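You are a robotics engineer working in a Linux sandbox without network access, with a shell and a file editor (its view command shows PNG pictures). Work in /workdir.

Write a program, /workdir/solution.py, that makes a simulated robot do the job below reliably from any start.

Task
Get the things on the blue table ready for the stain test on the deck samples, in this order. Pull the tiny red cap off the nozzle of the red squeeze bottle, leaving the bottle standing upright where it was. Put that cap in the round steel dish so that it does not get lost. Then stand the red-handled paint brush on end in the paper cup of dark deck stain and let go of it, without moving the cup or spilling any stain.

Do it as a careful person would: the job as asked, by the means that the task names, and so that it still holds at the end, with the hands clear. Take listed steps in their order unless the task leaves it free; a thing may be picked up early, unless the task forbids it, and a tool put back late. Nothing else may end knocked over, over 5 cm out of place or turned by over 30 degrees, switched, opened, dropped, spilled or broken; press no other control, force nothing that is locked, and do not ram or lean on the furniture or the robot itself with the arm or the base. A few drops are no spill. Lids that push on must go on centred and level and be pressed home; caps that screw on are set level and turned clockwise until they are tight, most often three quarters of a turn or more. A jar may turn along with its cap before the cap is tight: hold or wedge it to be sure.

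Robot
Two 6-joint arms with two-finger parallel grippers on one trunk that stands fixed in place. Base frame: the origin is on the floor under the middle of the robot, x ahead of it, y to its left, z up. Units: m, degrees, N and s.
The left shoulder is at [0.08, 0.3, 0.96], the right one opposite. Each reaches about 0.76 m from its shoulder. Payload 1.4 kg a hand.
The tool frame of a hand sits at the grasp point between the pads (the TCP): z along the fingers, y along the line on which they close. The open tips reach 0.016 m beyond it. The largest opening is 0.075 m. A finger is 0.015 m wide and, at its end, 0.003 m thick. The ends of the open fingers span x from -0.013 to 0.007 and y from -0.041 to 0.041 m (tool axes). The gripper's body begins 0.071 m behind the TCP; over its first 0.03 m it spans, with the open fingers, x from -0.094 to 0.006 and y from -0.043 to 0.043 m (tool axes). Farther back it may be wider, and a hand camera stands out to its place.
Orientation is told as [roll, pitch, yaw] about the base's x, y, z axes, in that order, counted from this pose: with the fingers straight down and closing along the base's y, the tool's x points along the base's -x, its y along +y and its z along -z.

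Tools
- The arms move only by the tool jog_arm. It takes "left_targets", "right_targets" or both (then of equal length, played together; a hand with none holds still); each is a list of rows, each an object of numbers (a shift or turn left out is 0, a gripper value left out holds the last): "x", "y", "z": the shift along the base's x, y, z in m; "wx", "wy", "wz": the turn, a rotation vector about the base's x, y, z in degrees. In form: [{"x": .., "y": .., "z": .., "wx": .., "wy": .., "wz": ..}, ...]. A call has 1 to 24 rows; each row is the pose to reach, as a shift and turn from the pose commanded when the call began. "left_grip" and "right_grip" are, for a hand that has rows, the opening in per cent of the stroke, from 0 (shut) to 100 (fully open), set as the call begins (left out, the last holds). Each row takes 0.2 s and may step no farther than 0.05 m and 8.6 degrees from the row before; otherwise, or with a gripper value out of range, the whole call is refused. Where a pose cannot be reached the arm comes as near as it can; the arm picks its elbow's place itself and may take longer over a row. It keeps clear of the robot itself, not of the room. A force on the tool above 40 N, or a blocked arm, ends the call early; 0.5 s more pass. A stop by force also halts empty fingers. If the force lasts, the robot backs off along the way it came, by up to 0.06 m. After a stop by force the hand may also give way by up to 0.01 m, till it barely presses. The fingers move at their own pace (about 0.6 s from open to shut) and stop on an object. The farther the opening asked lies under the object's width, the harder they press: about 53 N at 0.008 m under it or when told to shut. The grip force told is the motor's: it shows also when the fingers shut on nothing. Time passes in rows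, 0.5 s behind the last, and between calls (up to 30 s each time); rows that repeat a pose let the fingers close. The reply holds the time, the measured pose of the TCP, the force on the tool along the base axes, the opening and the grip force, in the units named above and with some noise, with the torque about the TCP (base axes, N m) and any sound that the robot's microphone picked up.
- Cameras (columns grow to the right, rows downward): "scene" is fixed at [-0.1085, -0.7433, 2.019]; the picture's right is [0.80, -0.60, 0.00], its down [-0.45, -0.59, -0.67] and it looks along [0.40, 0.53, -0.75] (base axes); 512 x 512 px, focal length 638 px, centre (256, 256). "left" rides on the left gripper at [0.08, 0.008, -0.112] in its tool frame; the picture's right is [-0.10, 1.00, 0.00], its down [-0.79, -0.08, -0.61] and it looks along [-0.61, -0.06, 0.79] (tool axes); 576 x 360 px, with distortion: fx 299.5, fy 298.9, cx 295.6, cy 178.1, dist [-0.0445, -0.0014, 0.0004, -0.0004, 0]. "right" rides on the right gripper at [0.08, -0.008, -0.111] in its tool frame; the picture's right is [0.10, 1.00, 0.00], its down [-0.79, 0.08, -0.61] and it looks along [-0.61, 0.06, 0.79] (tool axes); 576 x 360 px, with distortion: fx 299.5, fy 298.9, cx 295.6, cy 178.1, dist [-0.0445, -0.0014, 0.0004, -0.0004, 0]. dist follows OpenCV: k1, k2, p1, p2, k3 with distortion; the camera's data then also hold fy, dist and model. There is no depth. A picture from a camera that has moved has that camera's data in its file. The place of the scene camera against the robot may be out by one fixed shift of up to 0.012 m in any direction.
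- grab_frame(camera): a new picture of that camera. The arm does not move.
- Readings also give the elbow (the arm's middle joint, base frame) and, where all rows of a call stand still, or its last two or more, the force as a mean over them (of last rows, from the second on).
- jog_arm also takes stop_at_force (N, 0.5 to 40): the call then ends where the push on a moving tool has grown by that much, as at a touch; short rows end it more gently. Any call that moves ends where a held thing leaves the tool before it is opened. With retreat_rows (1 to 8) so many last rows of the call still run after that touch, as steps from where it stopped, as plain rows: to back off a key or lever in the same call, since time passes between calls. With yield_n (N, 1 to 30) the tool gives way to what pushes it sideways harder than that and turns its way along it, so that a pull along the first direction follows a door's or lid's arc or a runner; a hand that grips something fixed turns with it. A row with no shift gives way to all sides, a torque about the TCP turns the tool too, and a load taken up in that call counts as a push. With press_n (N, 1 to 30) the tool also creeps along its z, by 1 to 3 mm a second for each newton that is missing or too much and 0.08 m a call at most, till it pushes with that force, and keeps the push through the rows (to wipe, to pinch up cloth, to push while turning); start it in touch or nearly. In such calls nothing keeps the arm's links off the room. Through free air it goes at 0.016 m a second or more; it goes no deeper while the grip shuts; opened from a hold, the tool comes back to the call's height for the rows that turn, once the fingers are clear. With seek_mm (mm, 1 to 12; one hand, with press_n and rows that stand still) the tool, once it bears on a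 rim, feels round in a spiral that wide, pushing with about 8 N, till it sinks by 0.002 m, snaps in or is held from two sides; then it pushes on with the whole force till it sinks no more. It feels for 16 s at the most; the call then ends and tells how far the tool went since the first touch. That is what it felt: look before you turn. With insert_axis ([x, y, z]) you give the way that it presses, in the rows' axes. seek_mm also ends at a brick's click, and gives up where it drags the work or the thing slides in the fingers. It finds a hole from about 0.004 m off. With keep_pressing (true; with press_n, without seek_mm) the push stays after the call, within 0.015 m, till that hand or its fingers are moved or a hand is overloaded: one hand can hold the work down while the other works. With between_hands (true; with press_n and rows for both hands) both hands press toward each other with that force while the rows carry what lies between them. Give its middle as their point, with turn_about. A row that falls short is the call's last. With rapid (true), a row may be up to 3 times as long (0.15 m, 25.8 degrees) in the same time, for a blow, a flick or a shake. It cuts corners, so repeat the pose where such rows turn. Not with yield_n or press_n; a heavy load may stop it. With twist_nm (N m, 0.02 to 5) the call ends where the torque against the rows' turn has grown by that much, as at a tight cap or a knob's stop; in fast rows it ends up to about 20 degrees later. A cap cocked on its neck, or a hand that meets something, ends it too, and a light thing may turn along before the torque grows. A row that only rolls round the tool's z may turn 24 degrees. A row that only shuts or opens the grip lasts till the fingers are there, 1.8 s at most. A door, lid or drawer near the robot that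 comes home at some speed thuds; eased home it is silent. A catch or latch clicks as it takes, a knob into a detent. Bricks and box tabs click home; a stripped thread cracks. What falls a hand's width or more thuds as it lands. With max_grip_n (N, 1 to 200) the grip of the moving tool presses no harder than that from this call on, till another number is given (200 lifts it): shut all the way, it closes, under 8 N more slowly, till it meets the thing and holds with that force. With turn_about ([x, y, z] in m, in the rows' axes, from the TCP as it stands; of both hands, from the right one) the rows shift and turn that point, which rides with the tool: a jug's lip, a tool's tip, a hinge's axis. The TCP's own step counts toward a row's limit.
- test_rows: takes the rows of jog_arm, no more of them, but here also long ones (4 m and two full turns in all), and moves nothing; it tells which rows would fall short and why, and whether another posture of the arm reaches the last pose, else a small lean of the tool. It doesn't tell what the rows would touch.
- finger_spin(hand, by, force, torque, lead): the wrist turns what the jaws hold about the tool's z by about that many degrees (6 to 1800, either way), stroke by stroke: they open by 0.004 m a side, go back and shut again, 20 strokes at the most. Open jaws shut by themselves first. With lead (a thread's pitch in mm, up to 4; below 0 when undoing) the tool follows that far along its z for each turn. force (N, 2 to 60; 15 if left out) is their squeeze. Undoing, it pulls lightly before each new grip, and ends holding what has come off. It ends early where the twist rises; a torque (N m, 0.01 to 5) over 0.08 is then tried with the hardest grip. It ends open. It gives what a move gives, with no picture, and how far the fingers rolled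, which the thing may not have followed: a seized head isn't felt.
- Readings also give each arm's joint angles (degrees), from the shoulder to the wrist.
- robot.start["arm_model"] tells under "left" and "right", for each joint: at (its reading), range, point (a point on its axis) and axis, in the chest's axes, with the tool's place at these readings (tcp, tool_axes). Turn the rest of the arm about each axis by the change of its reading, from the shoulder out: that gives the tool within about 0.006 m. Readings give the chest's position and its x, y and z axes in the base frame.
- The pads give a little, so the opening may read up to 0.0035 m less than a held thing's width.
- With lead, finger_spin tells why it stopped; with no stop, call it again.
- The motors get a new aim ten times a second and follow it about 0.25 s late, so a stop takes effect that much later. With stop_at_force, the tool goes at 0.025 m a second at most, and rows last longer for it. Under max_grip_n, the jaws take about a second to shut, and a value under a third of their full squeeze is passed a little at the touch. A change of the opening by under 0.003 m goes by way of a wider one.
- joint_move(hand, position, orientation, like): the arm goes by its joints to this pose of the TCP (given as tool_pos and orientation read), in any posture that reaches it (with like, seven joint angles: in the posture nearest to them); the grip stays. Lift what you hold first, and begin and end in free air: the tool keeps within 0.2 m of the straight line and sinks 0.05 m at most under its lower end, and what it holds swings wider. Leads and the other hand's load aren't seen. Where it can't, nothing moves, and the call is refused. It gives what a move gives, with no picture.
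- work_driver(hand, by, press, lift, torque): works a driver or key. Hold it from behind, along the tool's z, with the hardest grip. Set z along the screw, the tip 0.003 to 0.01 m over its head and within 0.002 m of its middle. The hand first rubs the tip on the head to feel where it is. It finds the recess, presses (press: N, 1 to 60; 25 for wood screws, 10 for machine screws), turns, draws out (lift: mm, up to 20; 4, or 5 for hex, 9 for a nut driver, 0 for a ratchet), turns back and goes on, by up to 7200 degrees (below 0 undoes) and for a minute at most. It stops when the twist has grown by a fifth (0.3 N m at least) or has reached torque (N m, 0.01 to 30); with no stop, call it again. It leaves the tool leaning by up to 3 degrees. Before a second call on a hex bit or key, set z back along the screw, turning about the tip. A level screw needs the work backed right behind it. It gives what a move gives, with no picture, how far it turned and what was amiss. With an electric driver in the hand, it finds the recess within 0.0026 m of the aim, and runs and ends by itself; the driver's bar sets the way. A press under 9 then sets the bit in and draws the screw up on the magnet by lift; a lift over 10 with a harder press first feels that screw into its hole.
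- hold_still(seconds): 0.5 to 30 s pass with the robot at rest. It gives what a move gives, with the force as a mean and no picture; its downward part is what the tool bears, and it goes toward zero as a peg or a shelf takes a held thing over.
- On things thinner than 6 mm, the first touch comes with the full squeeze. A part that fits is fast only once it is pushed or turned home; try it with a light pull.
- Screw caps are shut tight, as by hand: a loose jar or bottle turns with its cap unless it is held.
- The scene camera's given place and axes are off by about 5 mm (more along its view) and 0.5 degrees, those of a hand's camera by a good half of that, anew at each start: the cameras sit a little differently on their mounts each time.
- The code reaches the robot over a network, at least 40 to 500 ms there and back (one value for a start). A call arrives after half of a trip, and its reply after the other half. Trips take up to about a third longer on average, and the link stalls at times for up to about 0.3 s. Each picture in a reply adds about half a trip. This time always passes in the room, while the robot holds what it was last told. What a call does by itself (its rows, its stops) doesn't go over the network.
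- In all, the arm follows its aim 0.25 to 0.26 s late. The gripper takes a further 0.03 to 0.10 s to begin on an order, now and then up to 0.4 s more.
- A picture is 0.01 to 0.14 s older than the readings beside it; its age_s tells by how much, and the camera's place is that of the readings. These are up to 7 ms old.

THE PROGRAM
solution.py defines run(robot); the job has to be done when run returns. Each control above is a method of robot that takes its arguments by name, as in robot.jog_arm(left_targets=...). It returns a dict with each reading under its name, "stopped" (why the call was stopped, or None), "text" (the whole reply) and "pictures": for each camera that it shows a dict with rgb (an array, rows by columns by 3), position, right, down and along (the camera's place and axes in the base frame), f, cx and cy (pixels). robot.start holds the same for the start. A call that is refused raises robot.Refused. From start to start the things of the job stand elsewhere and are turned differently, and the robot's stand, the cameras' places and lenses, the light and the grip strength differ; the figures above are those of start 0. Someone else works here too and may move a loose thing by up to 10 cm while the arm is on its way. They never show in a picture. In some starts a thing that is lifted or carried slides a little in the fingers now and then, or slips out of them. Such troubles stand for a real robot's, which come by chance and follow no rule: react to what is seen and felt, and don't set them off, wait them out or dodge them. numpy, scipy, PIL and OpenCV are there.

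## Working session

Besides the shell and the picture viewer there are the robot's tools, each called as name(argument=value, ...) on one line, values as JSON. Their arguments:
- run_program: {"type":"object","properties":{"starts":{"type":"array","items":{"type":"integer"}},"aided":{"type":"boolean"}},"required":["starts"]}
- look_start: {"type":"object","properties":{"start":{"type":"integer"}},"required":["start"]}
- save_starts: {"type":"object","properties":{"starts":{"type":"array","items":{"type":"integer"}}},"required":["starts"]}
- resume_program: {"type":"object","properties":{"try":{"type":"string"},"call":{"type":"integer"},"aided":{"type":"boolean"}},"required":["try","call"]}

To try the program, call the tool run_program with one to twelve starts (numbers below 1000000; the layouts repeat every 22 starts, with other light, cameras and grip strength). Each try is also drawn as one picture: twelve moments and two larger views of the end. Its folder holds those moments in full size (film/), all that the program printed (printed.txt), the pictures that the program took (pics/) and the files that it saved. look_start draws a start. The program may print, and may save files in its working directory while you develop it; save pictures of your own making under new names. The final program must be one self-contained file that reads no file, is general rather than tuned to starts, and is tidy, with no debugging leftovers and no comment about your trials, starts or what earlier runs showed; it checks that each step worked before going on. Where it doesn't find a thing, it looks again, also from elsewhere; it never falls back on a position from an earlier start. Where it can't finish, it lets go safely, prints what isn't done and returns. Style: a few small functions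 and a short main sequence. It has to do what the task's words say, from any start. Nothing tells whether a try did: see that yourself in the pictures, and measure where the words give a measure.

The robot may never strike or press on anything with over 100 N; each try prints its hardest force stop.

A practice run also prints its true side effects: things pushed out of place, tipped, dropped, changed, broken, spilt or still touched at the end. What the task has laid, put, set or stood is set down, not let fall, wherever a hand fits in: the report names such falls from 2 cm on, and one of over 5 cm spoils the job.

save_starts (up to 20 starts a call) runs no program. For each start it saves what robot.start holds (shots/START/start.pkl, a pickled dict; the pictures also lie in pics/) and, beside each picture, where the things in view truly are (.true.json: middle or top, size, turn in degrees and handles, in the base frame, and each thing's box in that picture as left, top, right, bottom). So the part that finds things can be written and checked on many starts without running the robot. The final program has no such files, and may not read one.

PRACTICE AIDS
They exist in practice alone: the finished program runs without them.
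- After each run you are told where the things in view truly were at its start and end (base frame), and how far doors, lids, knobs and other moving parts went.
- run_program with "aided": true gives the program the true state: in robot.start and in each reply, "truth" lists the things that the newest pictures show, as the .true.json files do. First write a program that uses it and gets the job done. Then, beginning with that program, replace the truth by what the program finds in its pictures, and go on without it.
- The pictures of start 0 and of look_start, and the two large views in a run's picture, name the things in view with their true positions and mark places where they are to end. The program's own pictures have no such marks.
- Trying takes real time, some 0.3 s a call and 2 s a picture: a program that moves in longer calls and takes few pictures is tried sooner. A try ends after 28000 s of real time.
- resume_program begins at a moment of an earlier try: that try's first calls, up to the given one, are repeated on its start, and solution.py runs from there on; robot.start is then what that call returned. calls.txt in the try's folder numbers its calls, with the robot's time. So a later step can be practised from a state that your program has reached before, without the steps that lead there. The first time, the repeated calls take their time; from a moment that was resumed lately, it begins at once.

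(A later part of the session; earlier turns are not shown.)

View /workdir/dev/m0.jpg

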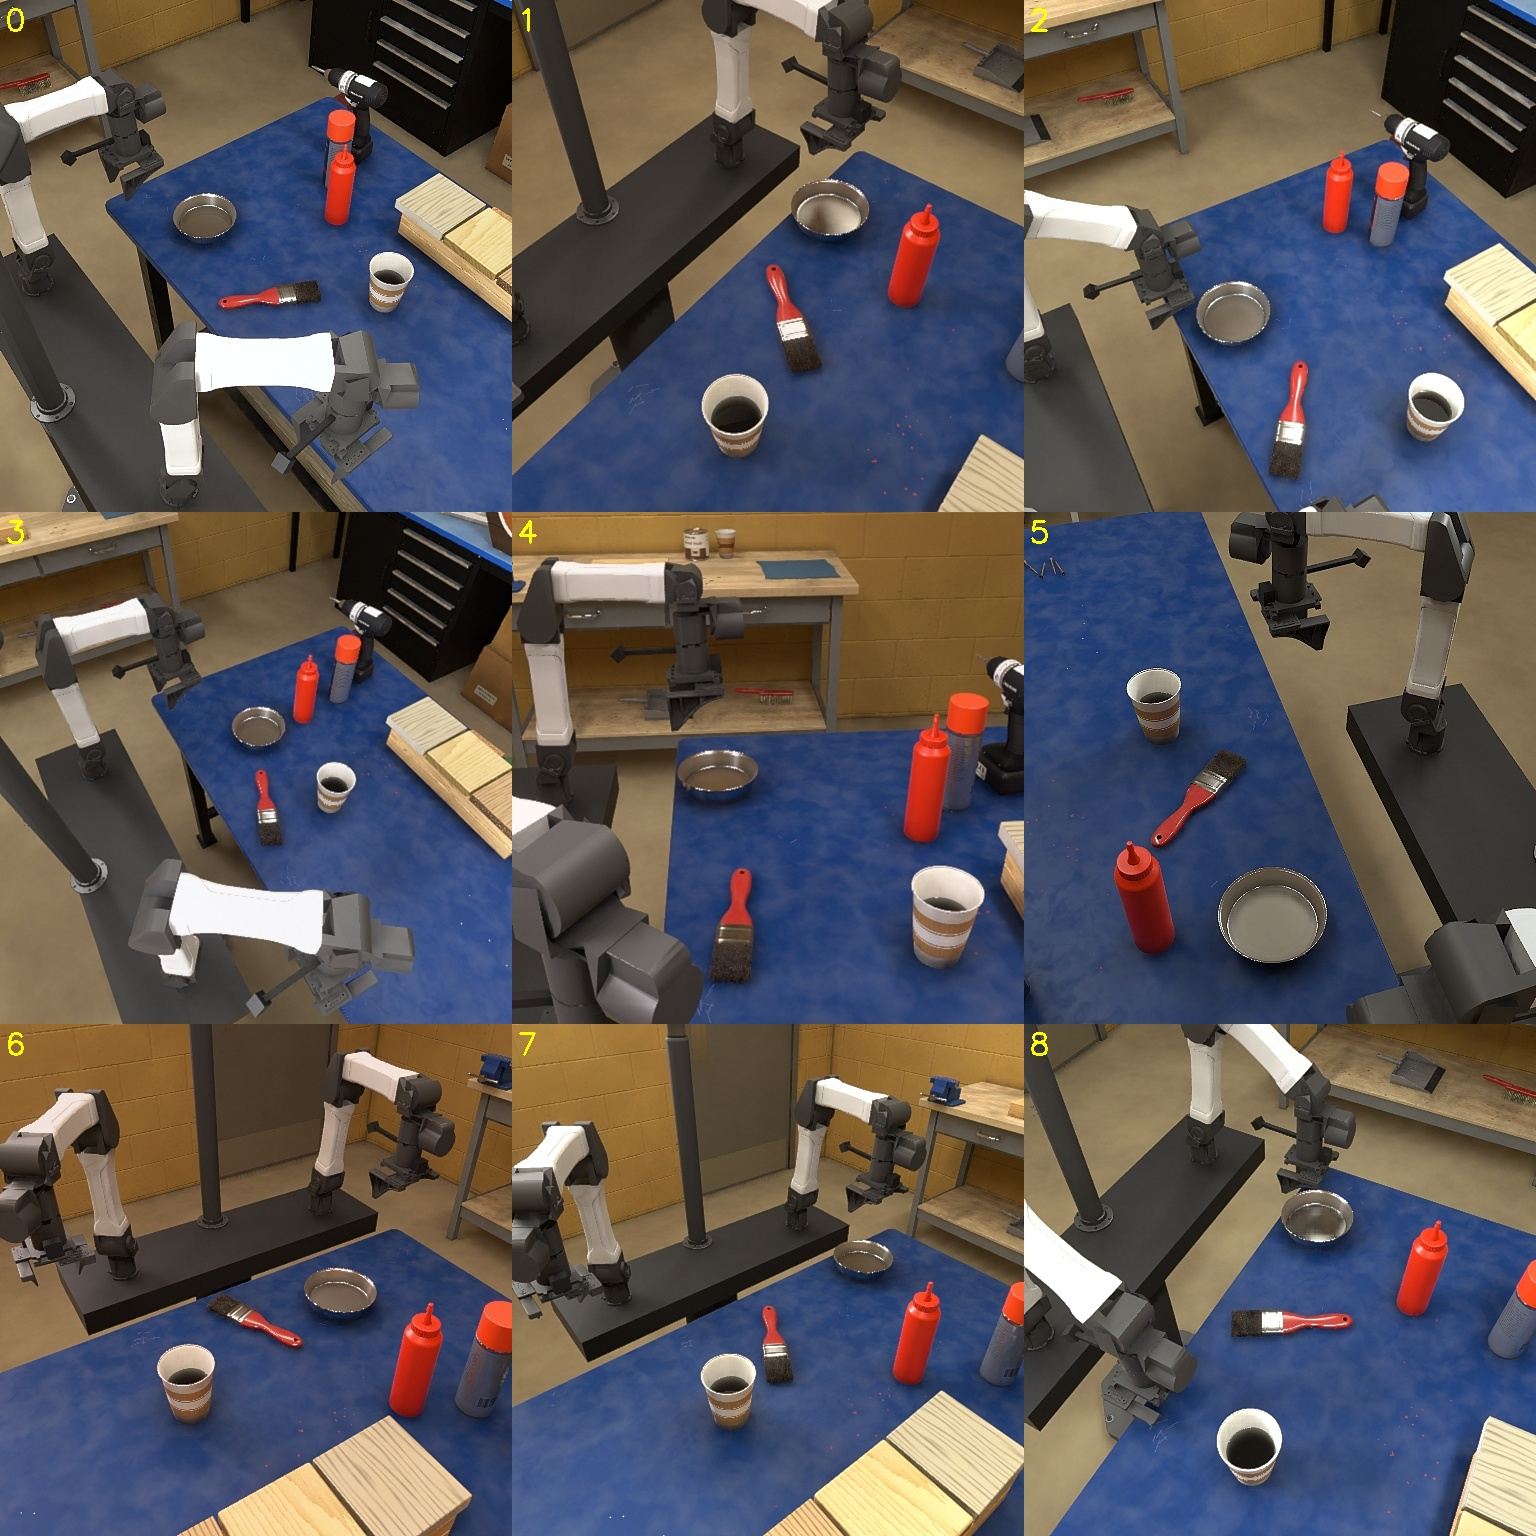

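View /workdir/dev/m1.jpg

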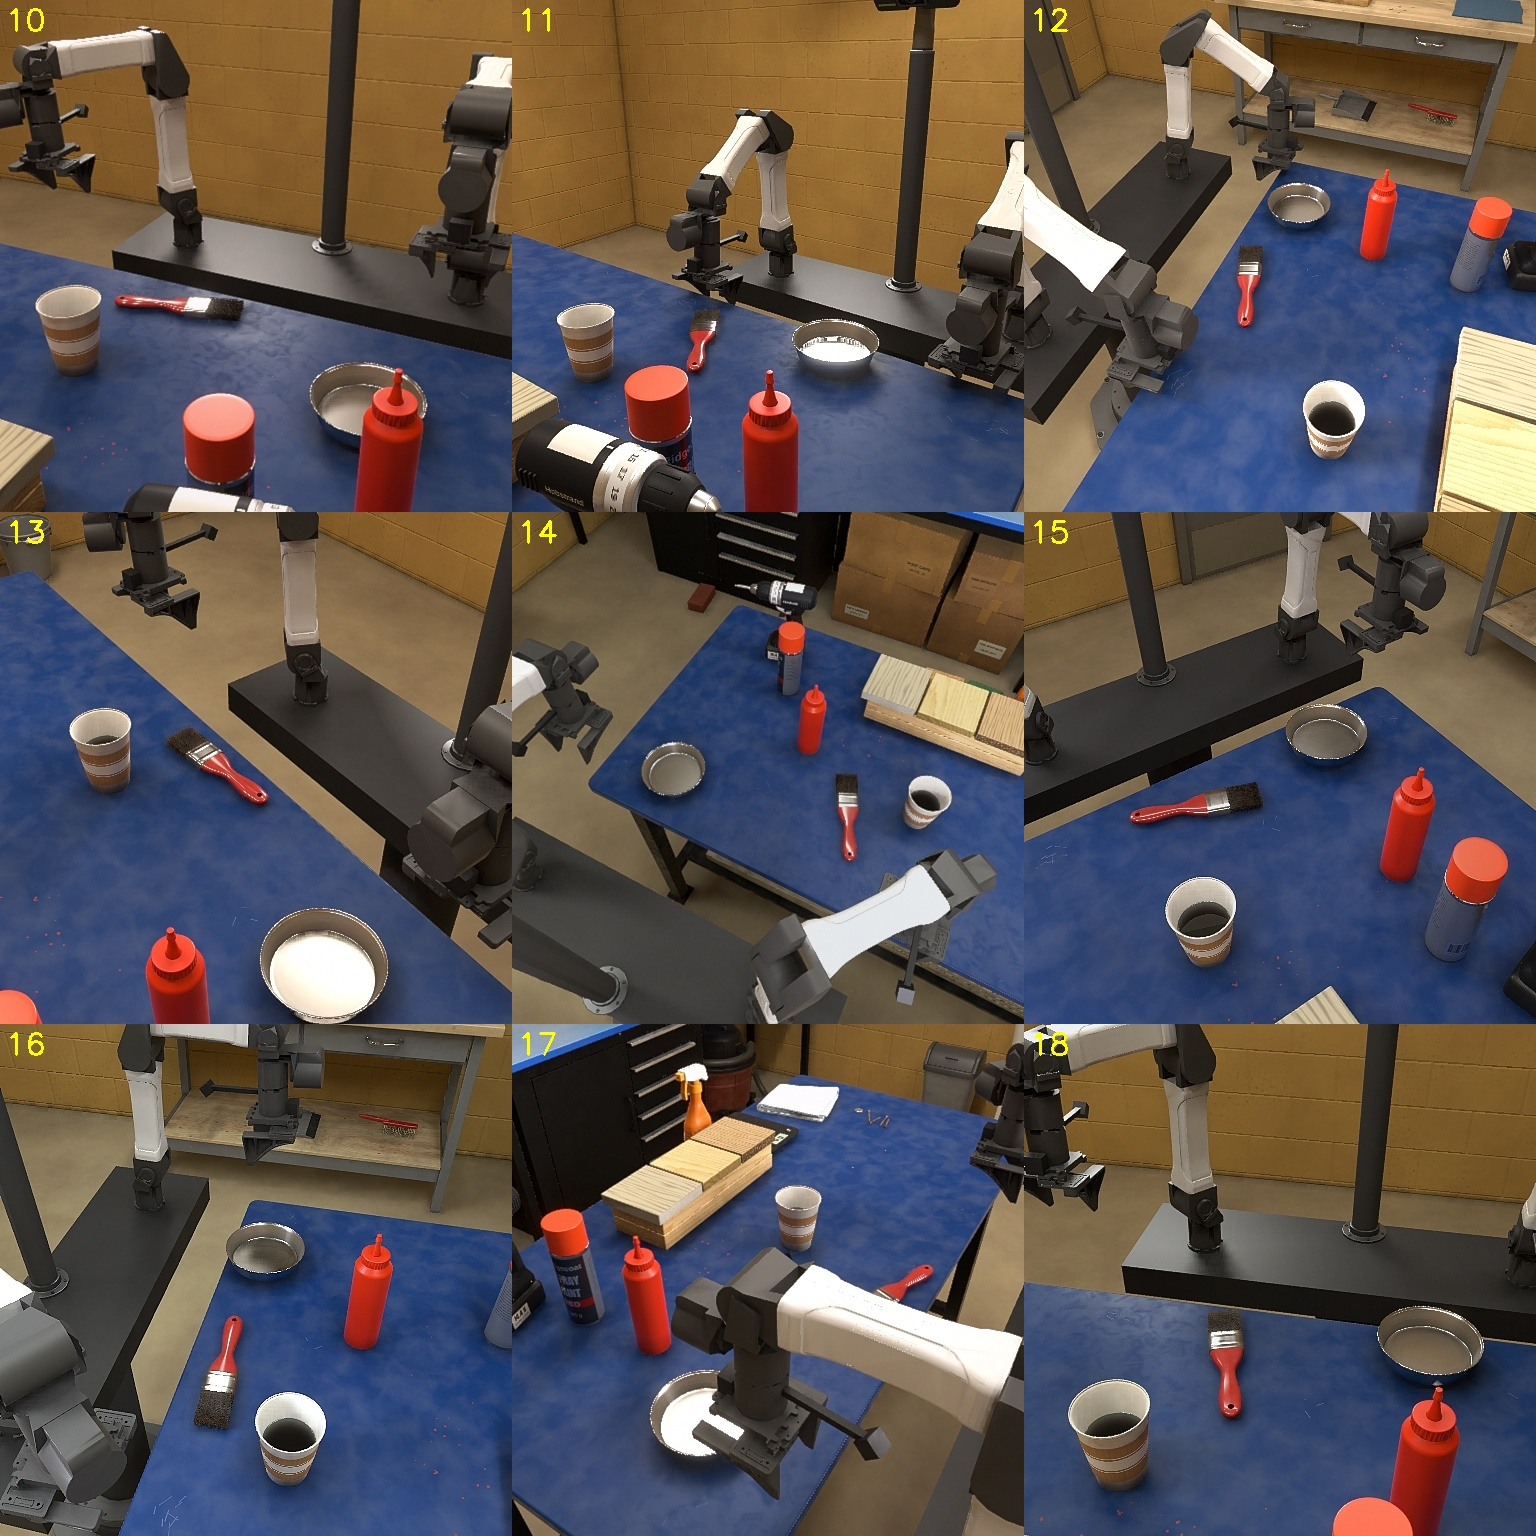

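View /workdir/dev/m2.jpg

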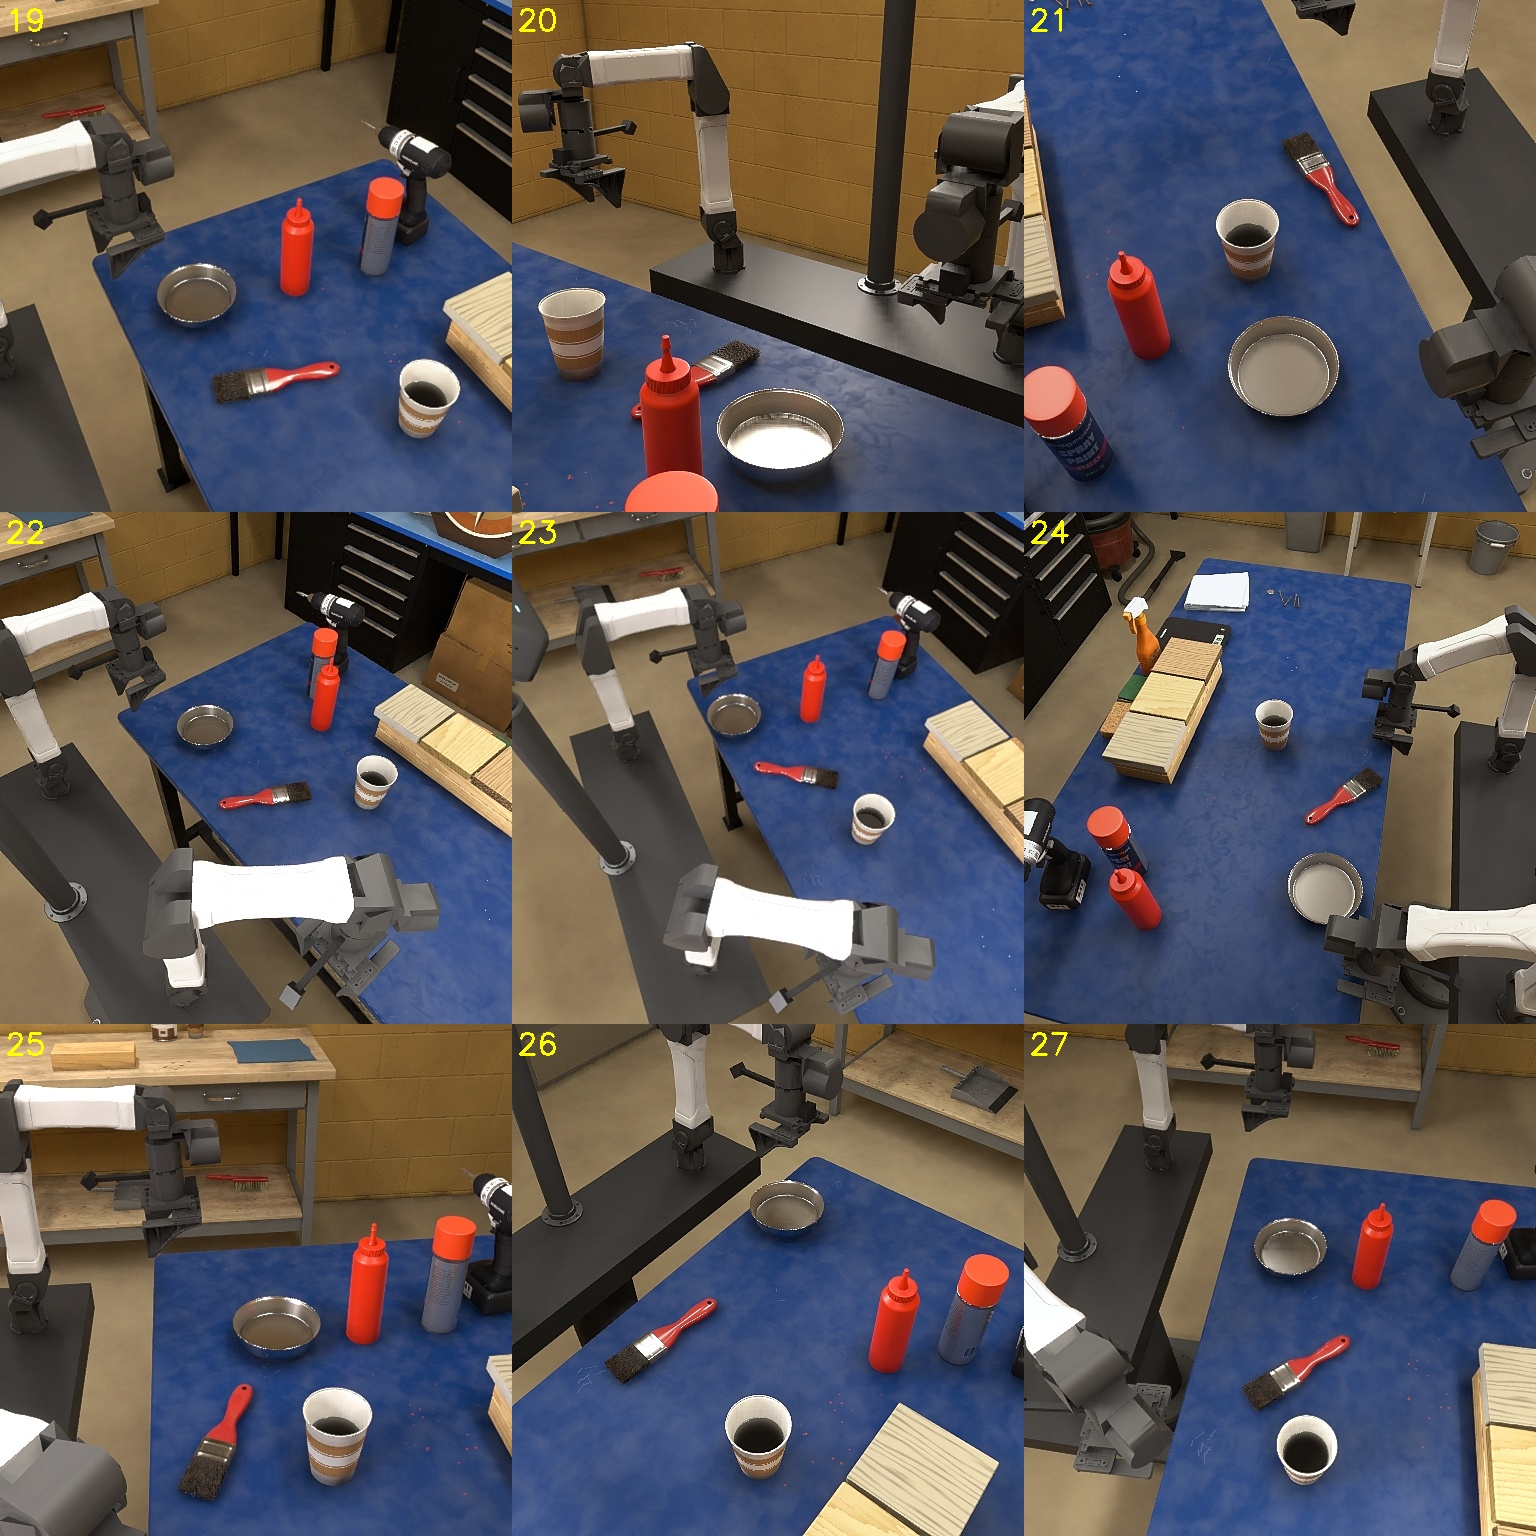

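View /workdir/dev/m3.jpg

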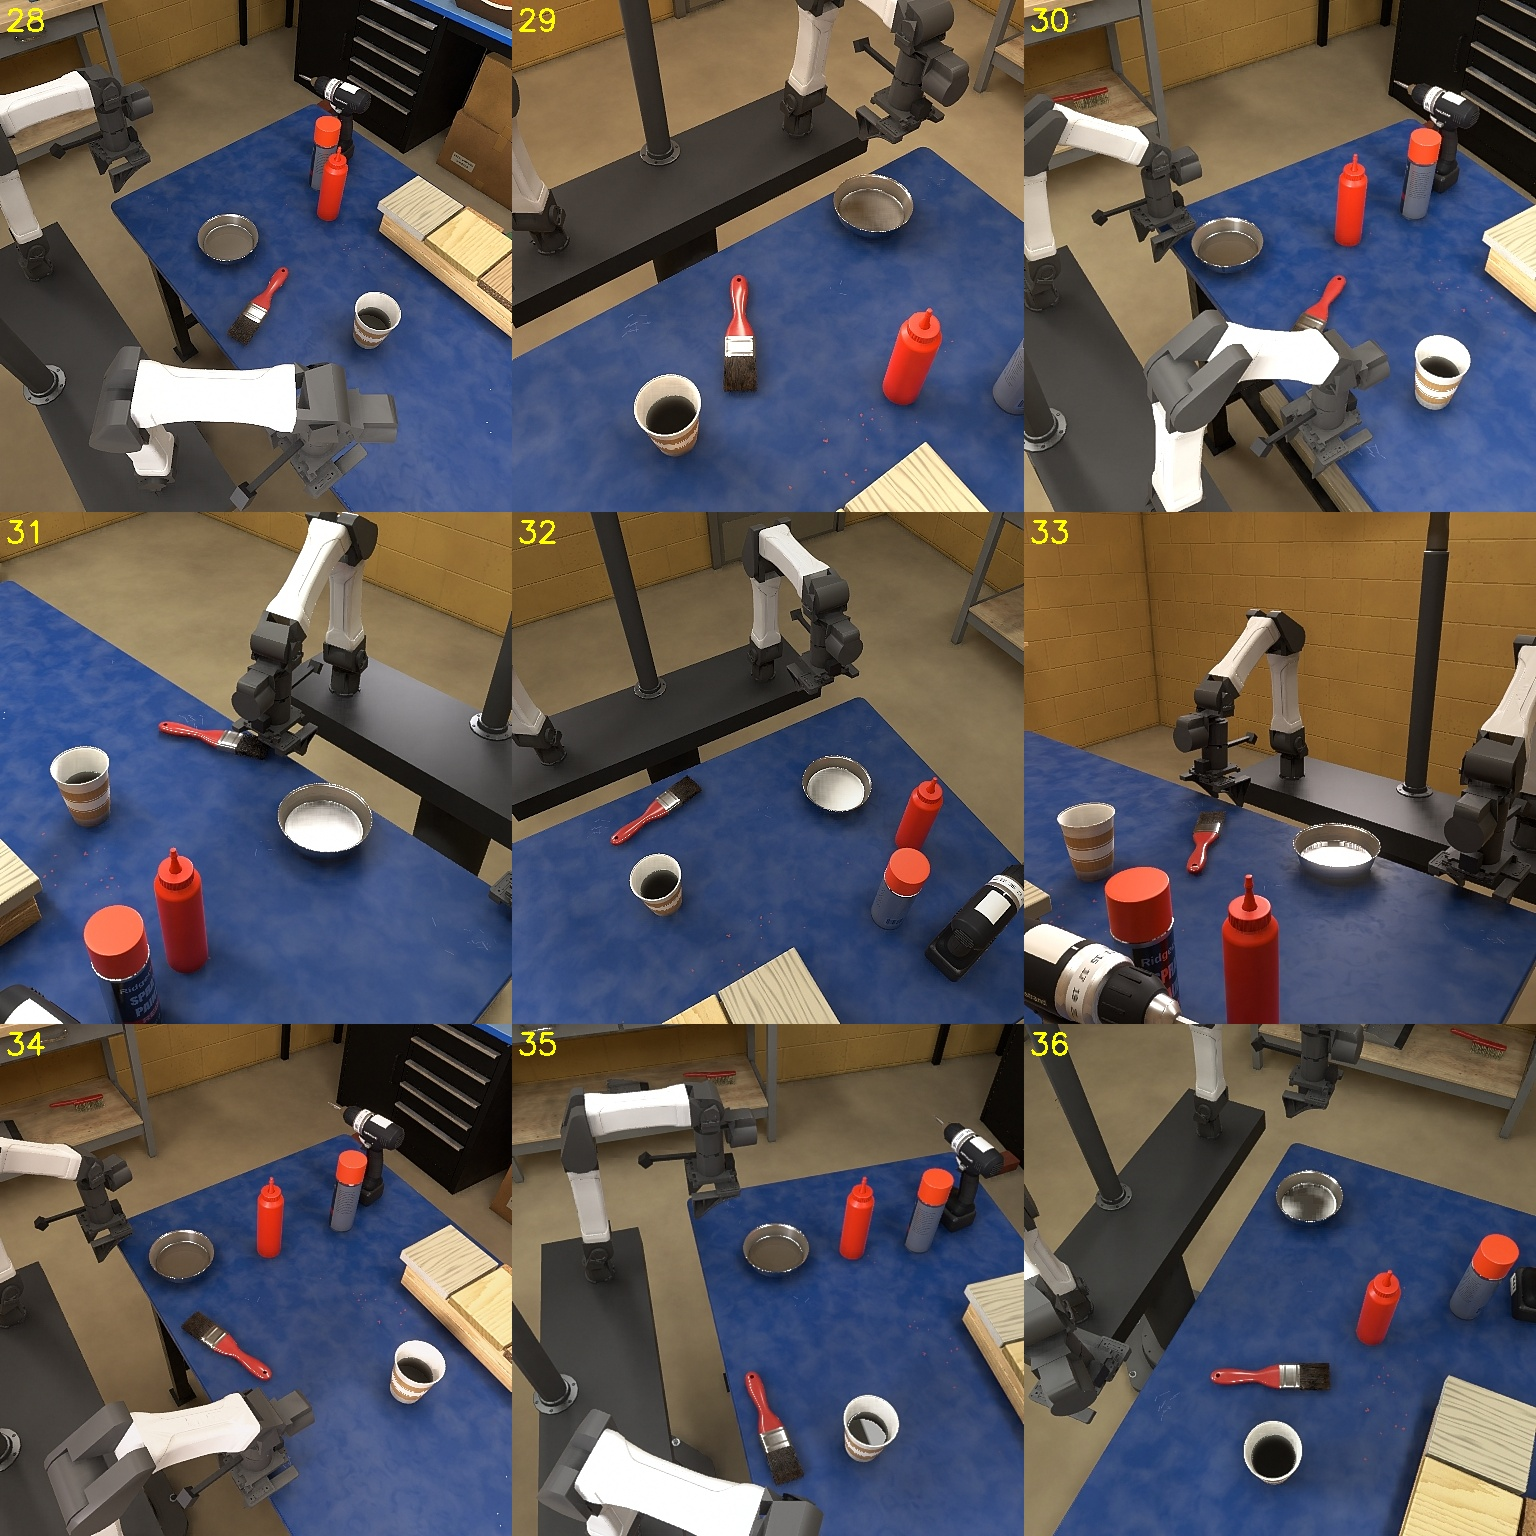

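look_start(start=11)

```text
clock: 0.0
left_tool_pos: [0.3081, 0.298, 0.8858]
left_orientation: [-0.2, -0.7, -0.6]
left_force: [0.1, -0.1, 0.4]
left_torque: [0.0, -0.03, -0.01]
left_grip_width: 0.0747
left_grip_force: 0.0
left_joint angles: [0.4, 7.7, 0.0, 118.2, 53.4, 89.8, -0.3]
left_elbow: [0.1157, 0.2976, 1.22]
right_tool_pos: [0.3029, -0.2997, 0.8843]
right_orientation: [0.4, 0.6, 0.2]
right_force: [-0.3, -1.0, -0.4]
right_torque: [0.02, 0.02, 0.0]
right_grip_width: 0.075
right_grip_force: 0.1
right_joint angles: [-0.1, 8.0, 0.0, 118.4, 54.3, 89.6, -0.2]
right_elbow: [0.1162, -0.3024, 1.2198]
chest position: [0.0001, -0.0001, 0.96]
chest axes: [[1.0, 0.0, 0.0], [0.0, 1.0, 0.0], [0.0, 0.0, 1.0]]
pictures: runs/003_start11/pics/000_scene.png, runs/003_start11/pics/000_right.png, runs/003_start11/pics/000_left.png
```

```bash
cd /workdir; cat > dev/kin.py <<'E'
import numpy as np, time
from scipy.spatial.transform import Rotation as Rot
DOWN=np.diag([-1.,1,-1])
def rv(v): return Rot.from_rotvec(v).as_matrix()
def ori2R(o): return Rot.from_euler('xyz',o,degrees=True).as_matrix()@DOWN
def R2ori(R): return Rot.from_matrix(R@DOWN).as_euler('xyz',degrees=True)
def axrot(a,t):
    x,y,z=a; c,s=np.cos(t),np.sin(t); C=1-c
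    return np.array([[c+x*x*C,x*y*C-z*s,x*z*C+y*s],[y*x*C+z*s,c+y*y*C,y*z*C-x*s],[z*x*C-y*s,z*y*C+x*s,c+z*z*C]])
class Kin:
    def __init__(s,start,side):
        m=start['arm_model'][side]; ix=[0,1,3,4,5,6]
        c=np.array(start['chest position'])
        s.q0=np.radians(np.array(m['at'])[ix]); s.lim=np.radians(np.array(m['range'])[ix])
        s.pt=np.array(m['point'])[ix]+c; s.ax=np.array(m['axis'])[ix]; s.ax/=np.linalg.norm(s.ax,axis=1)[:,None]
        s.tcp=np.array(m['tcp'])+c; s.R=Rot.from_matrix(np.array(m['tool_axes']).T).as_matrix()
    def fk(s,q,full=False):
        R=np.eye(3); t=np.zeros(3); P=[];A=[]
        for i in range(6):
            P.append(R@s.pt[i]+t); A.append(R@s.ax[i])
            Ri=axrot(s.ax[i],q[i]-s.q0[i]); t=t+R@(s.pt[i]-Ri@s.pt[i]); R=R@Ri
        p=R@s.tcp+t
        return (p,R@s.R,np.array(P),np.array(A)) if full else (p,R@s.R)
    def ik(s,p,R,q=None,it=60):
        q=(s.q0 if q is None else q).copy()
        for _ in range(it):
            pp,RR,P,A=s.fk(q,True)
            e=np.r_[p-pp,0.2*Rot.from_matrix(R@RR.T).as_rotvec()]
            if np.linalg.norm(e)<2e-4: break
            J=np.r_[np.cross(A,pp-P).T,0.2*A.T]
            dq=J.T@np.linalg.solve(J@J.T+1e-4*np.eye(6),e)
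            q=np.clip(q+dq*min(1,0.4/np.abs(dq).max()),s.lim[:,0],s.lim[:,1])
        return q,np.linalg.norm(e)
def aim(yaw,pitch,roll=0):
    "fingers pointing 'pitch' deg up from straight down toward heading yaw; roll about tool z"
    return axrot((0,0,1),np.radians(yaw))@axrot((0,1,0),-np.radians(pitch))@DOWN@axrot((0,0,1),np.radians(roll))
E
cat > dev/t1.py <<'E'
import pickle,json,sys; sys.path.insert(0,'dev')
from kin import *
np.set_printoptions(precision=3,suppress=True,linewidth=150)
d=pickle.load(open('shots/0/start.pkl','rb'))
K={s:Kin(d,s) for s in('left','right')}
for s in (1,2,11,12):
    e=pickle.load(open(f'shots/{s}/start.pkl','rb'))
    for side in K:
        p,R=K[side].fk(np.radians(np.array(e[side+'_joint angles'])[[0,1,3,4,5,6]]))
        print(p,e[side+'_tool_pos'],R2ori(R),e[side+'_orientation'])
for s in list(range(9))+list(range(10,22))+[31]:
    t=json.load(open(f'shots/{s}/pics/000_scene.true.json'))['things']
    b=np.array(t[0]['centre']); b[2]=1.119
    o=f'{s} {b} '
    for side,y in(('left',.3),('right',-.3)):
        yaw=np.degrees(np.arctan2(b[1]-y,b[0]-.06))
        ok=[pt for pt in range(0,140,10) if all(K[side].ik(b+[0,0,h],aim(yaw,pt))[1]<1e-3 for h in (0,.02))]
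        o+=f' {side} r={np.hypot(b[1]-y,b[0]-.06):.3f} {ok[:1]+ok[-1:]}'
    print(o)
E
python3 dev/t1.py
```

```text
[0.303 0.303 1.033] [0.3035, 0.3028, 1.0327] [0.501 0.595 0.1  ] [0.5, 0.6, 0.0]
[ 0.237 -0.463  1.035] [0.2368, -0.4634, 1.0347] [-0.56  -0.093 -0.298] [-0.6, 0.0, -0.3]
[0.305 0.3   0.885] [0.3052, 0.3004, 0.8853] [ 0.403  0.094 -0.5  ] [0.4, 0.0, -0.4]
[ 0.308 -0.3    0.885] [0.3075, -0.3004, 0.8848] [ 0.398 -0.606 -0.097] [0.4, -0.5, -0.1]
[0.308 0.298 0.886] [0.3081, 0.298, 0.8858] [-0.193 -0.708 -0.701] [-0.2, -0.7, -0.6]
[ 0.303 -0.299  0.885] [0.3029, -0.2997, 0.8843] [0.402 0.694 0.103] [0.4, 0.6, 0.2]
[0.292 0.376 0.885] [0.2928, 0.3758, 0.8851] [-0.255 -0.185 -0.6  ] [-0.2, -0.2, -0.6]
[ 0.306 -0.299  0.884] [0.3063, -0.2992, 0.8846] [ 0.299 -0.206  0.303] [0.3, -0.3, 0.3]
0 [0.727 0.015 1.119]  left r=0.725 [90, 130] right r=0.738 [100, 130]
1 [0.579 0.17  1.119]  left r=0.535 [50, 120] right r=0.700 [90, 130]
2 [0.788 0.303 1.119]  left r=0.728 [100, 130] right r=0.945 []
3 [0.665 0.147 1.119]  left r=0.624 [70, 120] right r=0.752 [110, 120]
4 [0.723 0.073 1.119]  left r=0.701 [90, 130] right r=0.761 []
5 [ 0.604 -0.018  1.119]  left r=0.630 [70, 120] right r=0.613 [70, 120]
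6 [ 0.747 -0.036  1.119]  left r=0.765 [] right r=0.736 [100, 130]
7 [0.698 0.028 1.119]  left r=0.694 [80, 130] right r=0.717 [90, 130]
8 [0.679 0.071 1.119]  left r=0.660 [80, 130] right r=0.722 [90, 130]
10 [0.704 0.296 1.119]  left r=0.644 [70, 130] right r=0.877 []
11 [0.801 0.212 1.119]  left r=0.746 [100, 130] right r=0.901 []
12 [0.654 0.133 1.119]  left r=0.617 [70, 120] right r=0.735 [100, 130]
13 [0.649 0.181 1.119]  left r=0.601 [70, 120] right r=0.760 []
14 [ 0.652 -0.12   1.119]  left r=0.726 [90, 130] right r=0.619 [70, 120]
15 [0.673 0.089 1.119]  left r=0.648 [70, 130] right r=0.726 [90, 130]
16 [ 0.571 -0.044  1.119]  left r=0.616 [70, 120] right r=0.572 [60, 120]
17 [0.659 0.153 1.119]  left r=0.617 [70, 120] right r=0.751 [110, 120]
18 [0.659 0.111 1.119]  left r=0.628 [70, 120] right r=0.726 [90, 130]
19 [0.636 0.189 1.119]  left r=0.587 [60, 120] right r=0.756 [110, 120]
20 [0.672 0.127 1.119]  left r=0.636 [70, 130] right r=0.746 [100, 130]
21 [0.698 0.02  1.119]  left r=0.697 [90, 130] right r=0.714 [90, 130]
31 [ 0.752 -0.015  1.119]  left r=0.760 [] right r=0.748 [100, 120]
```

```bash
cd /workdir; cat > dev/exp_lib.py <<'E'
import pickle
np.set_printoptions(precision=4,suppress=True,linewidth=160)
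LOG=[]
IX=[0,1,3,4,5,6]
class Arm:
    def __init__(s,robot,side):
        s.robot,s.side=robot,side; s.kin=Kin(robot.start if 'arm_model' in robot.start else START0,side); s.take(robot.start)
        s.cp,s.cR=s.p.copy(),s.R.copy()
    def take(s,r):
        s.r=r; g=lambda k: np.array(r[s.side+'_'+k])
        s.p,s.R,s.q,s.F,s.w=g('tool_pos'),ori2R(g('orientation')),np.radians(g('joint angles')[IX]),g('force'),float(g('grip_width'))
    def jog(s,poses,grip=None,tag='',**kw):
        for k in range(0,len(poses),24):
            rows=[dict(zip(('x','y','z','wx','wy','wz'),map(float,np.r_[p-s.cp,Rot.from_matrix(R@s.cR.T).as_rotvec(degrees=True)]))) for p,R in poses[k:k+24]]
            a={s.side+'_targets':rows}
            if grip is not None: a[s.side+'_grip']=grip
            r=s.robot.jog_arm(**a,**kw); s.take(r); s.cp,s.cR=poses[k:k+24][-1]
            print(f"{tag} t={r['clock']} {s.side} cmd {s.cp} err_mm {1000*(s.p-s.cp)} rot {Rot.from_matrix(s.R@s.cR.T).as_rotvec(degrees=True).round(1)} F {s.F} w {s.w} gf {r[s.side+'_grip_force']} stop {r['stopped']} pics {list(r.get('pictures',{}))}")
            LOG.append((tag,r))
            if r['stopped']: print(r['text']); s.cp,s.cR=s.p.copy(),s.R.copy(); break
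        return r
    def line(s,p,R=None,step=0.03,hold=0,**kw):
        R=s.cR if R is None else R; p=np.array(p,float)
        w=Rot.from_matrix(R@s.cR.T).as_rotvec()
        n=int(max(1,np.ceil(np.linalg.norm(p-s.cp)/step),np.ceil(np.degrees(np.linalg.norm(w))/8)))
        return s.jog([(s.cp+(p-s.cp)*t,rv(w*t)@s.cR) for t in list(np.arange(1,n+1)/n)+[1]*hold],**kw)
    def look(s,tag='',cam=None):
        r=s.robot.grab_frame(camera=cam or s.side); LOG.append((tag,r)); return r
def thing(r,name):
    for t in r['truth'] if isinstance(r['truth'],list) else r['truth']['things']:
        if t['name'].startswith(name): return t
def dump(): pickle.dump(LOG,open('log.pkl','wb'))
E
cat > dev/mk.sh <<'E'
#!/bin/bash
cat /workdir/dev/kin.py /workdir/dev/exp_lib.py /workdir/dev/$1 > /workdir/solution.py
E
chmod +x dev/mk.sh
cat > dev/e1.py <<'E'
def run(robot):
    import os; print(os.getcwd(), os.listdir('.'))
    print(robot.start['truth'])
    L=Arm(robot,'left')
    b=np.array(thing(robot.start,'red sq')['centre']); b[2]=1.119
    yaw=np.degrees(np.arctan2(b[1]-.3,b[0]-.06))
    L.line([.3,.3,1.2],aim(0,20),tag='up')
    R=aim(yaw,90)
    r=L.line(b-R[:,2]*.12+[0,0,.02],R,tag='pre')
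    print(r['text']); print(r.keys()); print(r.get('truth'))
    r=L.look('a'); print(r['text']); print(r.keys())
    L.line(b-R[:,2]*.06,R,tag='near'); L.look('b')
    L.line(b-R[:,2]*.03,R,tag='near'); L.look('c'); L.look('d','scene')
    L.line(b-R[:,2]*.03,R,grip=30,hold=3,tag='near'); L.look('c')
    L.line(b-R[:,2]*.03,R,grip=0,hold=3,tag='near'); L.look('c')
    dump()
E
dev/mk.sh e1.py
```

```text
(no output)
```

run_program(starts=[1], aided=true)

```text
start 1: the program ran to its end; ended at 13 s after 12 calls; force stops 0; side effects: ketchup tipped; ketchup was pushed out of place; picture: runs/004_start1/film.png
truly, at the start (base frame, m): red squeeze bottle middle [0.579, 0.17, 1.006], turned -95.0 degrees; nozzle cap middle [0.579, 0.17, 1.119], turned -95.0 degrees; steel parts dish middle [0.37, 0.238, 0.921], turned -93.0 degrees; paint brush middle [0.447, 0.004, 0.908], turned -38.0 degrees; cup of deck stain middle [0.518, -0.217, 0.956], turned -170.0 degrees
truly, at the end (base frame, m): red squeeze bottle middle [0.559, 0.136, 0.928]; nozzle cap middle [0.674, 0.181, 0.928], turned 112.0 degrees; steel parts dish middle [0.37, 0.238, 0.921], turned -93.0 degrees; paint brush middle [0.447, 0.004, 0.908], turned -38.0 degrees; red can cap middle [0.808, 0.162, 1.082], turned -165.0 degrees; spray paint can middle [0.808, 0.162, 0.991], turned -165.0 degrees; cup of deck stain middle [0.518, -0.217, 0.956], turned -170.0 degrees; drill direction switch middle [0.922, 0.219, 1.073], slid to 0.0 (shut 0.0, open 0.006); drill trigger middle [0.92, 0.241, 1.051], slid to -0.0 (shut 0.0, open 0.008); drill clutch ring middle [0.917, 0.256, 1.108], turned to 210.0 degrees (shut 0.0, open 330.0); cordless drill middle [0.926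, 0.212, 1.044], turned -78.0 degrees; drill chuck middle [0.909, 0.295, 1.108], turned to 0.0 degrees (shut 0.0, open 360.0)
truly, parts that move: drill trigger slides from 0 (shut) to 8 (open) mm: -0 at the start, -0 to -0 on the way, -0 at the end; drill direction switch slides from 0 (shut) to 6 (open) mm: 0 at the start, 0 to 0 on the way, 0 at the end; drill clutch ring turns from 0 (shut) to 330 (open) degrees: 210 at the start, 210 to 210 on the way, 210 at the end; drill chuck turns from 0 (shut) to 360 (open) degrees: 0 at the start, 0 to 0 on the way, 0 at the end
] F [-9.5  2.6  6.8] w 0.075 gf 0.0 stop None pics []
near t=6.9 left cmd [0.5499 0.1773 1.119 ] err_mm [   0.001     2.3107 -159.4   ] rot [ 4.5 19.9  0.8] F [-8.4  2.9  4.6] w 0.075 gf 0.1 stop None pics []
near t=9.7 left cmd [0.5499 0.1773 1.119 ] err_mm [   1.901     2.9107 -157.9   ] rot [ 4.6 19.5  1.2] F [0.  0.4 0.6] w 0.023 gf 5.3 stop stopped in row 4 (left hand): the held thing left the tool; the commanded pose is now the measured one pics []
clock: 9.7
left_tool_pos: [0.5518, 0.1802, 0.9611]
left_orientation: [-0.3, -70.0, -12.6]
left_force: [0.0, 0.4, 0.6]
left_mean force: [-5.73, 1.34, 3.56]
left_torque: [0.07, 0.37, 0.12]
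left_grip_width: 0.023
left_grip_force: 5.3
left_joint angles: [14.0, 13.3, 0.0, 122.2, -25.5, 91.1, 0.5]
left_elbow: [0.138, 0.2789, 1.2182]
right_tool_pos: [0.2368, -0.4634, 1.0348]
right_orientation: [-0.6, 0.0, -0.3]
right_force: [0.5, 0.2, 0.3]
right_mean force: [-0.12, 0.15, 0.16]
right_torque: [-0.01, -0.01, 0.01]
right_grip_width: 0.0752
right_grip_force: 0.0
right_joint angles: [-36.2, 1.3, 0.0, 90.7, 87.6, 90.5, -35.9]
right_elbow: [0.0821, -0.3153, 1.2247]
left joints allow a turn about the tool's z of: [120.0, -120.0]
chest position: [0.0001, 0.0, 0.96]
chest axes: [[1.0, 0.0, 0.0], [0.0, 1.0, 0.0], [0.0, 0.0, 1.0]]
stopped in row 4 (left hand): the held thing left the tool; the commanded pose is now the measured one
near t=11.9 left cmd [0.5499 0.1773 1.119 ] err_mm [ -0.999    4.6107 -78.4   ] rot [2.3 9.8 0.7] F [ 0.5 -0.8  1.9] w 0.0001 gf 0.0 stop stopped in row 5 (left hand): the held thing left the tool; the commanded pose is now the measured one pics []
clock: 11.9
left_tool_pos: [0.5489, 0.1819, 1.0406]
left_orientation: [-0.6, -79.9, -12.8]
left_force: [0.5, -0.8, 1.9]
left_torque: [0.0, -0.05, -0.04]
left_grip_width: 0.0001
left_grip_force: 0.0
left_joint angles: [13.7, 4.6, 0.0, 121.7, -26.2, 90.3, 0.2]
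left_elbow: [0.1003, 0.2916, 1.2211]
right_tool_pos: [0.2368, -0.4634, 1.0348]
right_orientation: [-0.6, 0.0, -0.3]
right_force: [-0.1, 0.2, -0.5]
right_torque: [-0.02, 0.03, 0.04]
right_grip_width: 0.0752
right_grip_force: 0.1
right_joint angles: [-36.2, 1.3, 0.0, 90.7, 87.6, 90.5, -35.9]
right_elbow: [0.0821, -0.3153, 1.2247]
left joints allow a turn about the tool's z of: [110.0, -110.0]
chest position: [-0.0, 0.0, 0.96]
chest axes: [[1.0, 0.0, 0.0], [0.0, 1.0, 0.0], [0.0, 0.0, 1.0]]
heard: thud
stopped in row 5 (left hand): the held thing left the tool; the commanded pose is now the measured one
```

```bash
cd /workdir; ls -R runs/004_start1 | head -50; cat runs/004_start1/calls.txt | cut -c1-200; head -c 6000 runs/004_start1/printed.txt | cut -c1-700
```

```text
runs/004_start1:
calls.txt
film
film.png
log.pkl
pics
printed.txt
solution.py

runs/004_start1/film:
00_0s.png
01_0s.png
02_5s.png
03_5s.png
04_5s.png
05_5s.png
06_8s.png
07_8s.png
08_8s.png
09_8s.png
10_13s.png
11_13s.png

runs/004_start1/pics:
000_left.json
000_left.png
000_right.json
000_right.png
000_scene.json
000_scene.png
003_left.json
003_left.png
006_left.json
006_left.png
008_left.json
008_left.png
009_scene.json
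009_scene.png
011_left.json
011_left.png
013_left.json
013_left.png
1 0.9 s jog_arm
2 3.5 s jog_arm
3 3.8 s grab_frame
4 5.4 s jog_arm
5 5.7 s grab_frame
6 6.9 s jog_arm
7 7.2 s grab_frame
8 7.6 s grab_frame
9 9.7 s jog_arm
10 10.0 s grab_frame
11 11.9 s jog_arm
12 12.2 s grab_frame
/workdir/runs/004_start1 ['.link', 'solution.py', 'printed.txt', 'pics']
[{'name': 'red squeeze bottle', 'centre': [0.579, 0.17, 1.006], 'size': [0.057, 0.057, 0.213], 'yaw': -95.0, 'tilt': 0, 'foot_top_z': [0.9, 1.113]}, {'name': 'nozzle cap', 'centre': [0.579, 0.17, 1.119], 'size': [0.009, 0.009, 0.012], 'yaw': -95.0, 'tilt': 0, 'foot_top_z': [1.113, 1.125]}, {'name': 'steel parts dish', 'centre': [0.37, 0.238, 0.921], 'size': [0.15, 0.146, 0.042], 'yaw': -93.0, 'tilt': 0, 'foot_top_z': [0.9, 0.942]}, {'name': 'paint brush', 'centre': [0.447, 0.004, 0.908], 'size': [0.22, 0.051, 0.017], 'yaw': -38.0, 'tilt': 0, 'foot_top_z': [0.9, 0.917], 'handles': [[0.396, 0.043, 0.908]]}, {'name': 'cup of deck stain', 'centre': [0.518, -0.217, 0.956], 'size': [0.09, 0.088, 0
up t=0.9 left cmd [0.3 0.3 1.2] err_mm [   3.5    3.  -167.3] rot [ 0.6 20.6  0.2] F [-0.4  0.3 -1. ] w 0.075 gf 0.0 stop None pics []
pre t=3.5 left cmd [0.4626 0.1992 1.139 ] err_mm [   5.5039    2.643  -162.7   ] rot [ 4.2 19.9  0.7] F [0.8 0.7 4.8] w 0.075 gf 0.0 stop None pics []
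clock: 3.5
left_tool_pos: [0.4681, 0.2018, 0.9763]
left_orientation: [-1.8, -69.7, -11.6]
left_force: [0.8, 0.7, 4.8]
left_torque: [-0.01, 0.14, 0.01]
left_grip_width: 0.075
left_grip_force: 0.0
left_joint angles: [13.5, -6.8, 0.0, 139.3, -22.2, 89.9, 0.6]
left_elbow: [0.0506, 0.3042, 1.2245]
right_tool_pos: [0.2368, -0.4634, 1.0348]
right_orientation: [-0.6, 0.0, -0.3]
right_force: [0.5, 0.3, 0.2]
right_torque: [0.03, 0.03, -0.02]
right_grip_width: 0.0752
right_grip_force: 0.0
right_joint angles: [-36.2, 1.3, 0.0, 90.7, 87.6, 90.5, -35.9]
right_elbow: [0.0821, -0.3153, 1.2247]
left joints allow a turn about the tool's z of: [120.0, -120.0]
chest position: [0.0001, 0.0, 0.96]
chest axes: [[1.0, 0.0, 0.0], [0.0, 1.0, 0.0], [0.0, 0.0, 1.0]]
dict_keys(['stopped', 'text', 'clock', 'left_tool_pos', 'left_orientation', 'left_force', 'left_torque', 'left_grip_width', 'left_grip_force', 'left_joint angles', 'left_elbow', 'right_tool_pos', 'right_orientation', 'right_force', 'right_torque', 'right_grip_width', 'right_grip_force', 'right_joint angles', 'right_elbow', "left joints allow a turn about the tool's z of", 'chest position', 'chest axes', 'truth', 'pictures'])
[{'name': 'red squeeze bottle', 'centre': [0.579, 0.17, 1.006], 'size': [0.057, 0.057, 0.213], 'yaw': -95.0, 'tilt': 0, 'foot_top_z': [0.9, 1.113]}, {'name': 'nozzle cap', 'centre': [0.579, 0.17, 1.119], 'size': [0.009, 0.009, 0.012], 'yaw': -95.0, 'tilt': 0, 'foot_top_z': [1.113, 1.125]}, {'name': 'steel parts dish', 'centre': [0.37, 0.238, 0.921], 'size': [0.15, 0.146, 0.042], 'yaw': -93.0, 'tilt': 0, 'foot_top_z': [0.9, 0.942]}, {'name': 'paint brush', 'centre': [0.447, 0.004, 0.908], 'size': [0.22, 0.051, 0.017], 'yaw': -38.0, 'tilt': 0, 'foot_top_z': [0.9, 0.917], 'handles': [[0.396, 0.043, 0.908]]}, {'name': 'spray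 paint can', 'centre': [0.808, 0.162, 0.991], 'size': [0.064, 0.064, 0.1
taken
dict_keys(['stopped', 'text', 'taken', 'truth', 'pictures'])
near t=5.4 left cmd [0.5208 0.1846 1.119 ] err_mm [  -0.0981    3.5215 -158.9   ] rot [ 4.4 19.8  0.8] F [-9.5  2.6  6.8] w 0.075 gf 0.0 stop None pics []
near t=6.9 left cmd [0.5499 0.1773 1.119 ] err_mm [   0.001     2.3107 -159.4   ] rot [ 4.5 19.9  0.8] F [-8.4  2.9  4.6] w 0.075 gf 0.1 stop None pics []
near t=9.7 left cmd [0.5499 0.1773 1.119 ] err_mm [   1.901     2.9107 -157.9   ] rot [ 4.6 19.5  1.2] F [0.  0.4 0.6] w 0.023 gf 5.3 stop stopped in row 4 (left hand): the held thing left the tool; the commanded pose is now the measured one pics []
clock: 9.7
left_tool_pos: [0.5518, 0.1802, 0.9611]
left_orientation: [-0.3, -70.0, -12.6]
left_force: [0.0, 0.4, 0.6]
left_mean force: [-5.73, 1.34, 3.56]
left_torque: [0.07, 0.37, 0.12]
left_grip_width: 0.023
left_grip_force: 5.3
left_joint angles: [14.0, 13.3, 0.0, 122.2, -25.5, 91.1, 0.5]
left_elbow: [0.138, 0.2789, 1.2182]
right_tool_pos: [0.2368, -0.4634, 1.0348]
right_orientation: [-0.6, 0.0, -0.3]
right_force: [0.5, 0.2, 0.3]
right_mean force: [-0.12, 0.15, 0.16]
right_torque: [-0.01, -0.01, 0.01]
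right_grip_width: 0.0752
right_grip_force: 0.0
right_joint angles: [-36.2, 1.3, 0.0, 90.7, 87.6, 90.5, -35.9]
right_elbow: [0.0821, -0.3153, 1.2247]
left joints allow a turn about the tool's z of: [120.0, -120.0]
chest position: [0.0001, 0.0, 0.96]
chest axes: [[1.0, 0.0, 0.0], [0.0, 1.0, 0.0], [0.0, 0.0, 1.0]]
stopped in row 4 (left hand): the held thing left the tool; the commanded pose is now the measured one
near t=11.9 left cmd [0.5499 0.1773 1.119 ] err_mm [ -0.999    4.6107 -78.4   ] rot [2.3 9.8 0.7] F [ 0.5 -0.8  1.9] w 0.0001 gf 0.0 stop stopped in row 5 (left hand): the held thing left the tool; the commanded pose is now the measured one pics []
clock: 11.9
left_tool_pos: [0.5489, 0.1819, 1.0406]
left_orientation: [-0.6, -79.9, -12.8]
left_force: [0.5, -0.8, 1.9]
left_torque: [0.0, -0.05, -0.04]
left_grip_width: 0.0001
left_grip_force: 0.0
left_joint angles: [13.7, 4.6, 0.0, 121.7, -26.2, 90.3, 0.2]
left_elbow: [0.1003, 0.2916, 1.2211]
right_tool_pos: [0.2368, -0.4634, 1.0348]
right_orientation: [-0.6, 0.0, -0.3]
right_force: [-0.1, 0.2, -0.5]
right_torque: [-0.02, 0.03, 0.04]
right_grip_width: 0.0752
right_grip_force: 0.1
right_joint angles: [-36.2, 1.3, 0.0, 90.7, 87.6, 90.5, -35.9]
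right_elbow: [0.0821, -0.3153, 1.2247]
left joints allow a turn about the tool's z of: [110.0, -110.0]
chest position: [-0.0, 0.0, 0.96]
chest axes: [[1.0, 0.0, 0.0], [0.0, 1.0, 0.0], [0.0, 0.0, 1.0]]
heard: thud
stopped in row 5 (left hand): the held thing left the tool; the commanded pose is now the measured one
```

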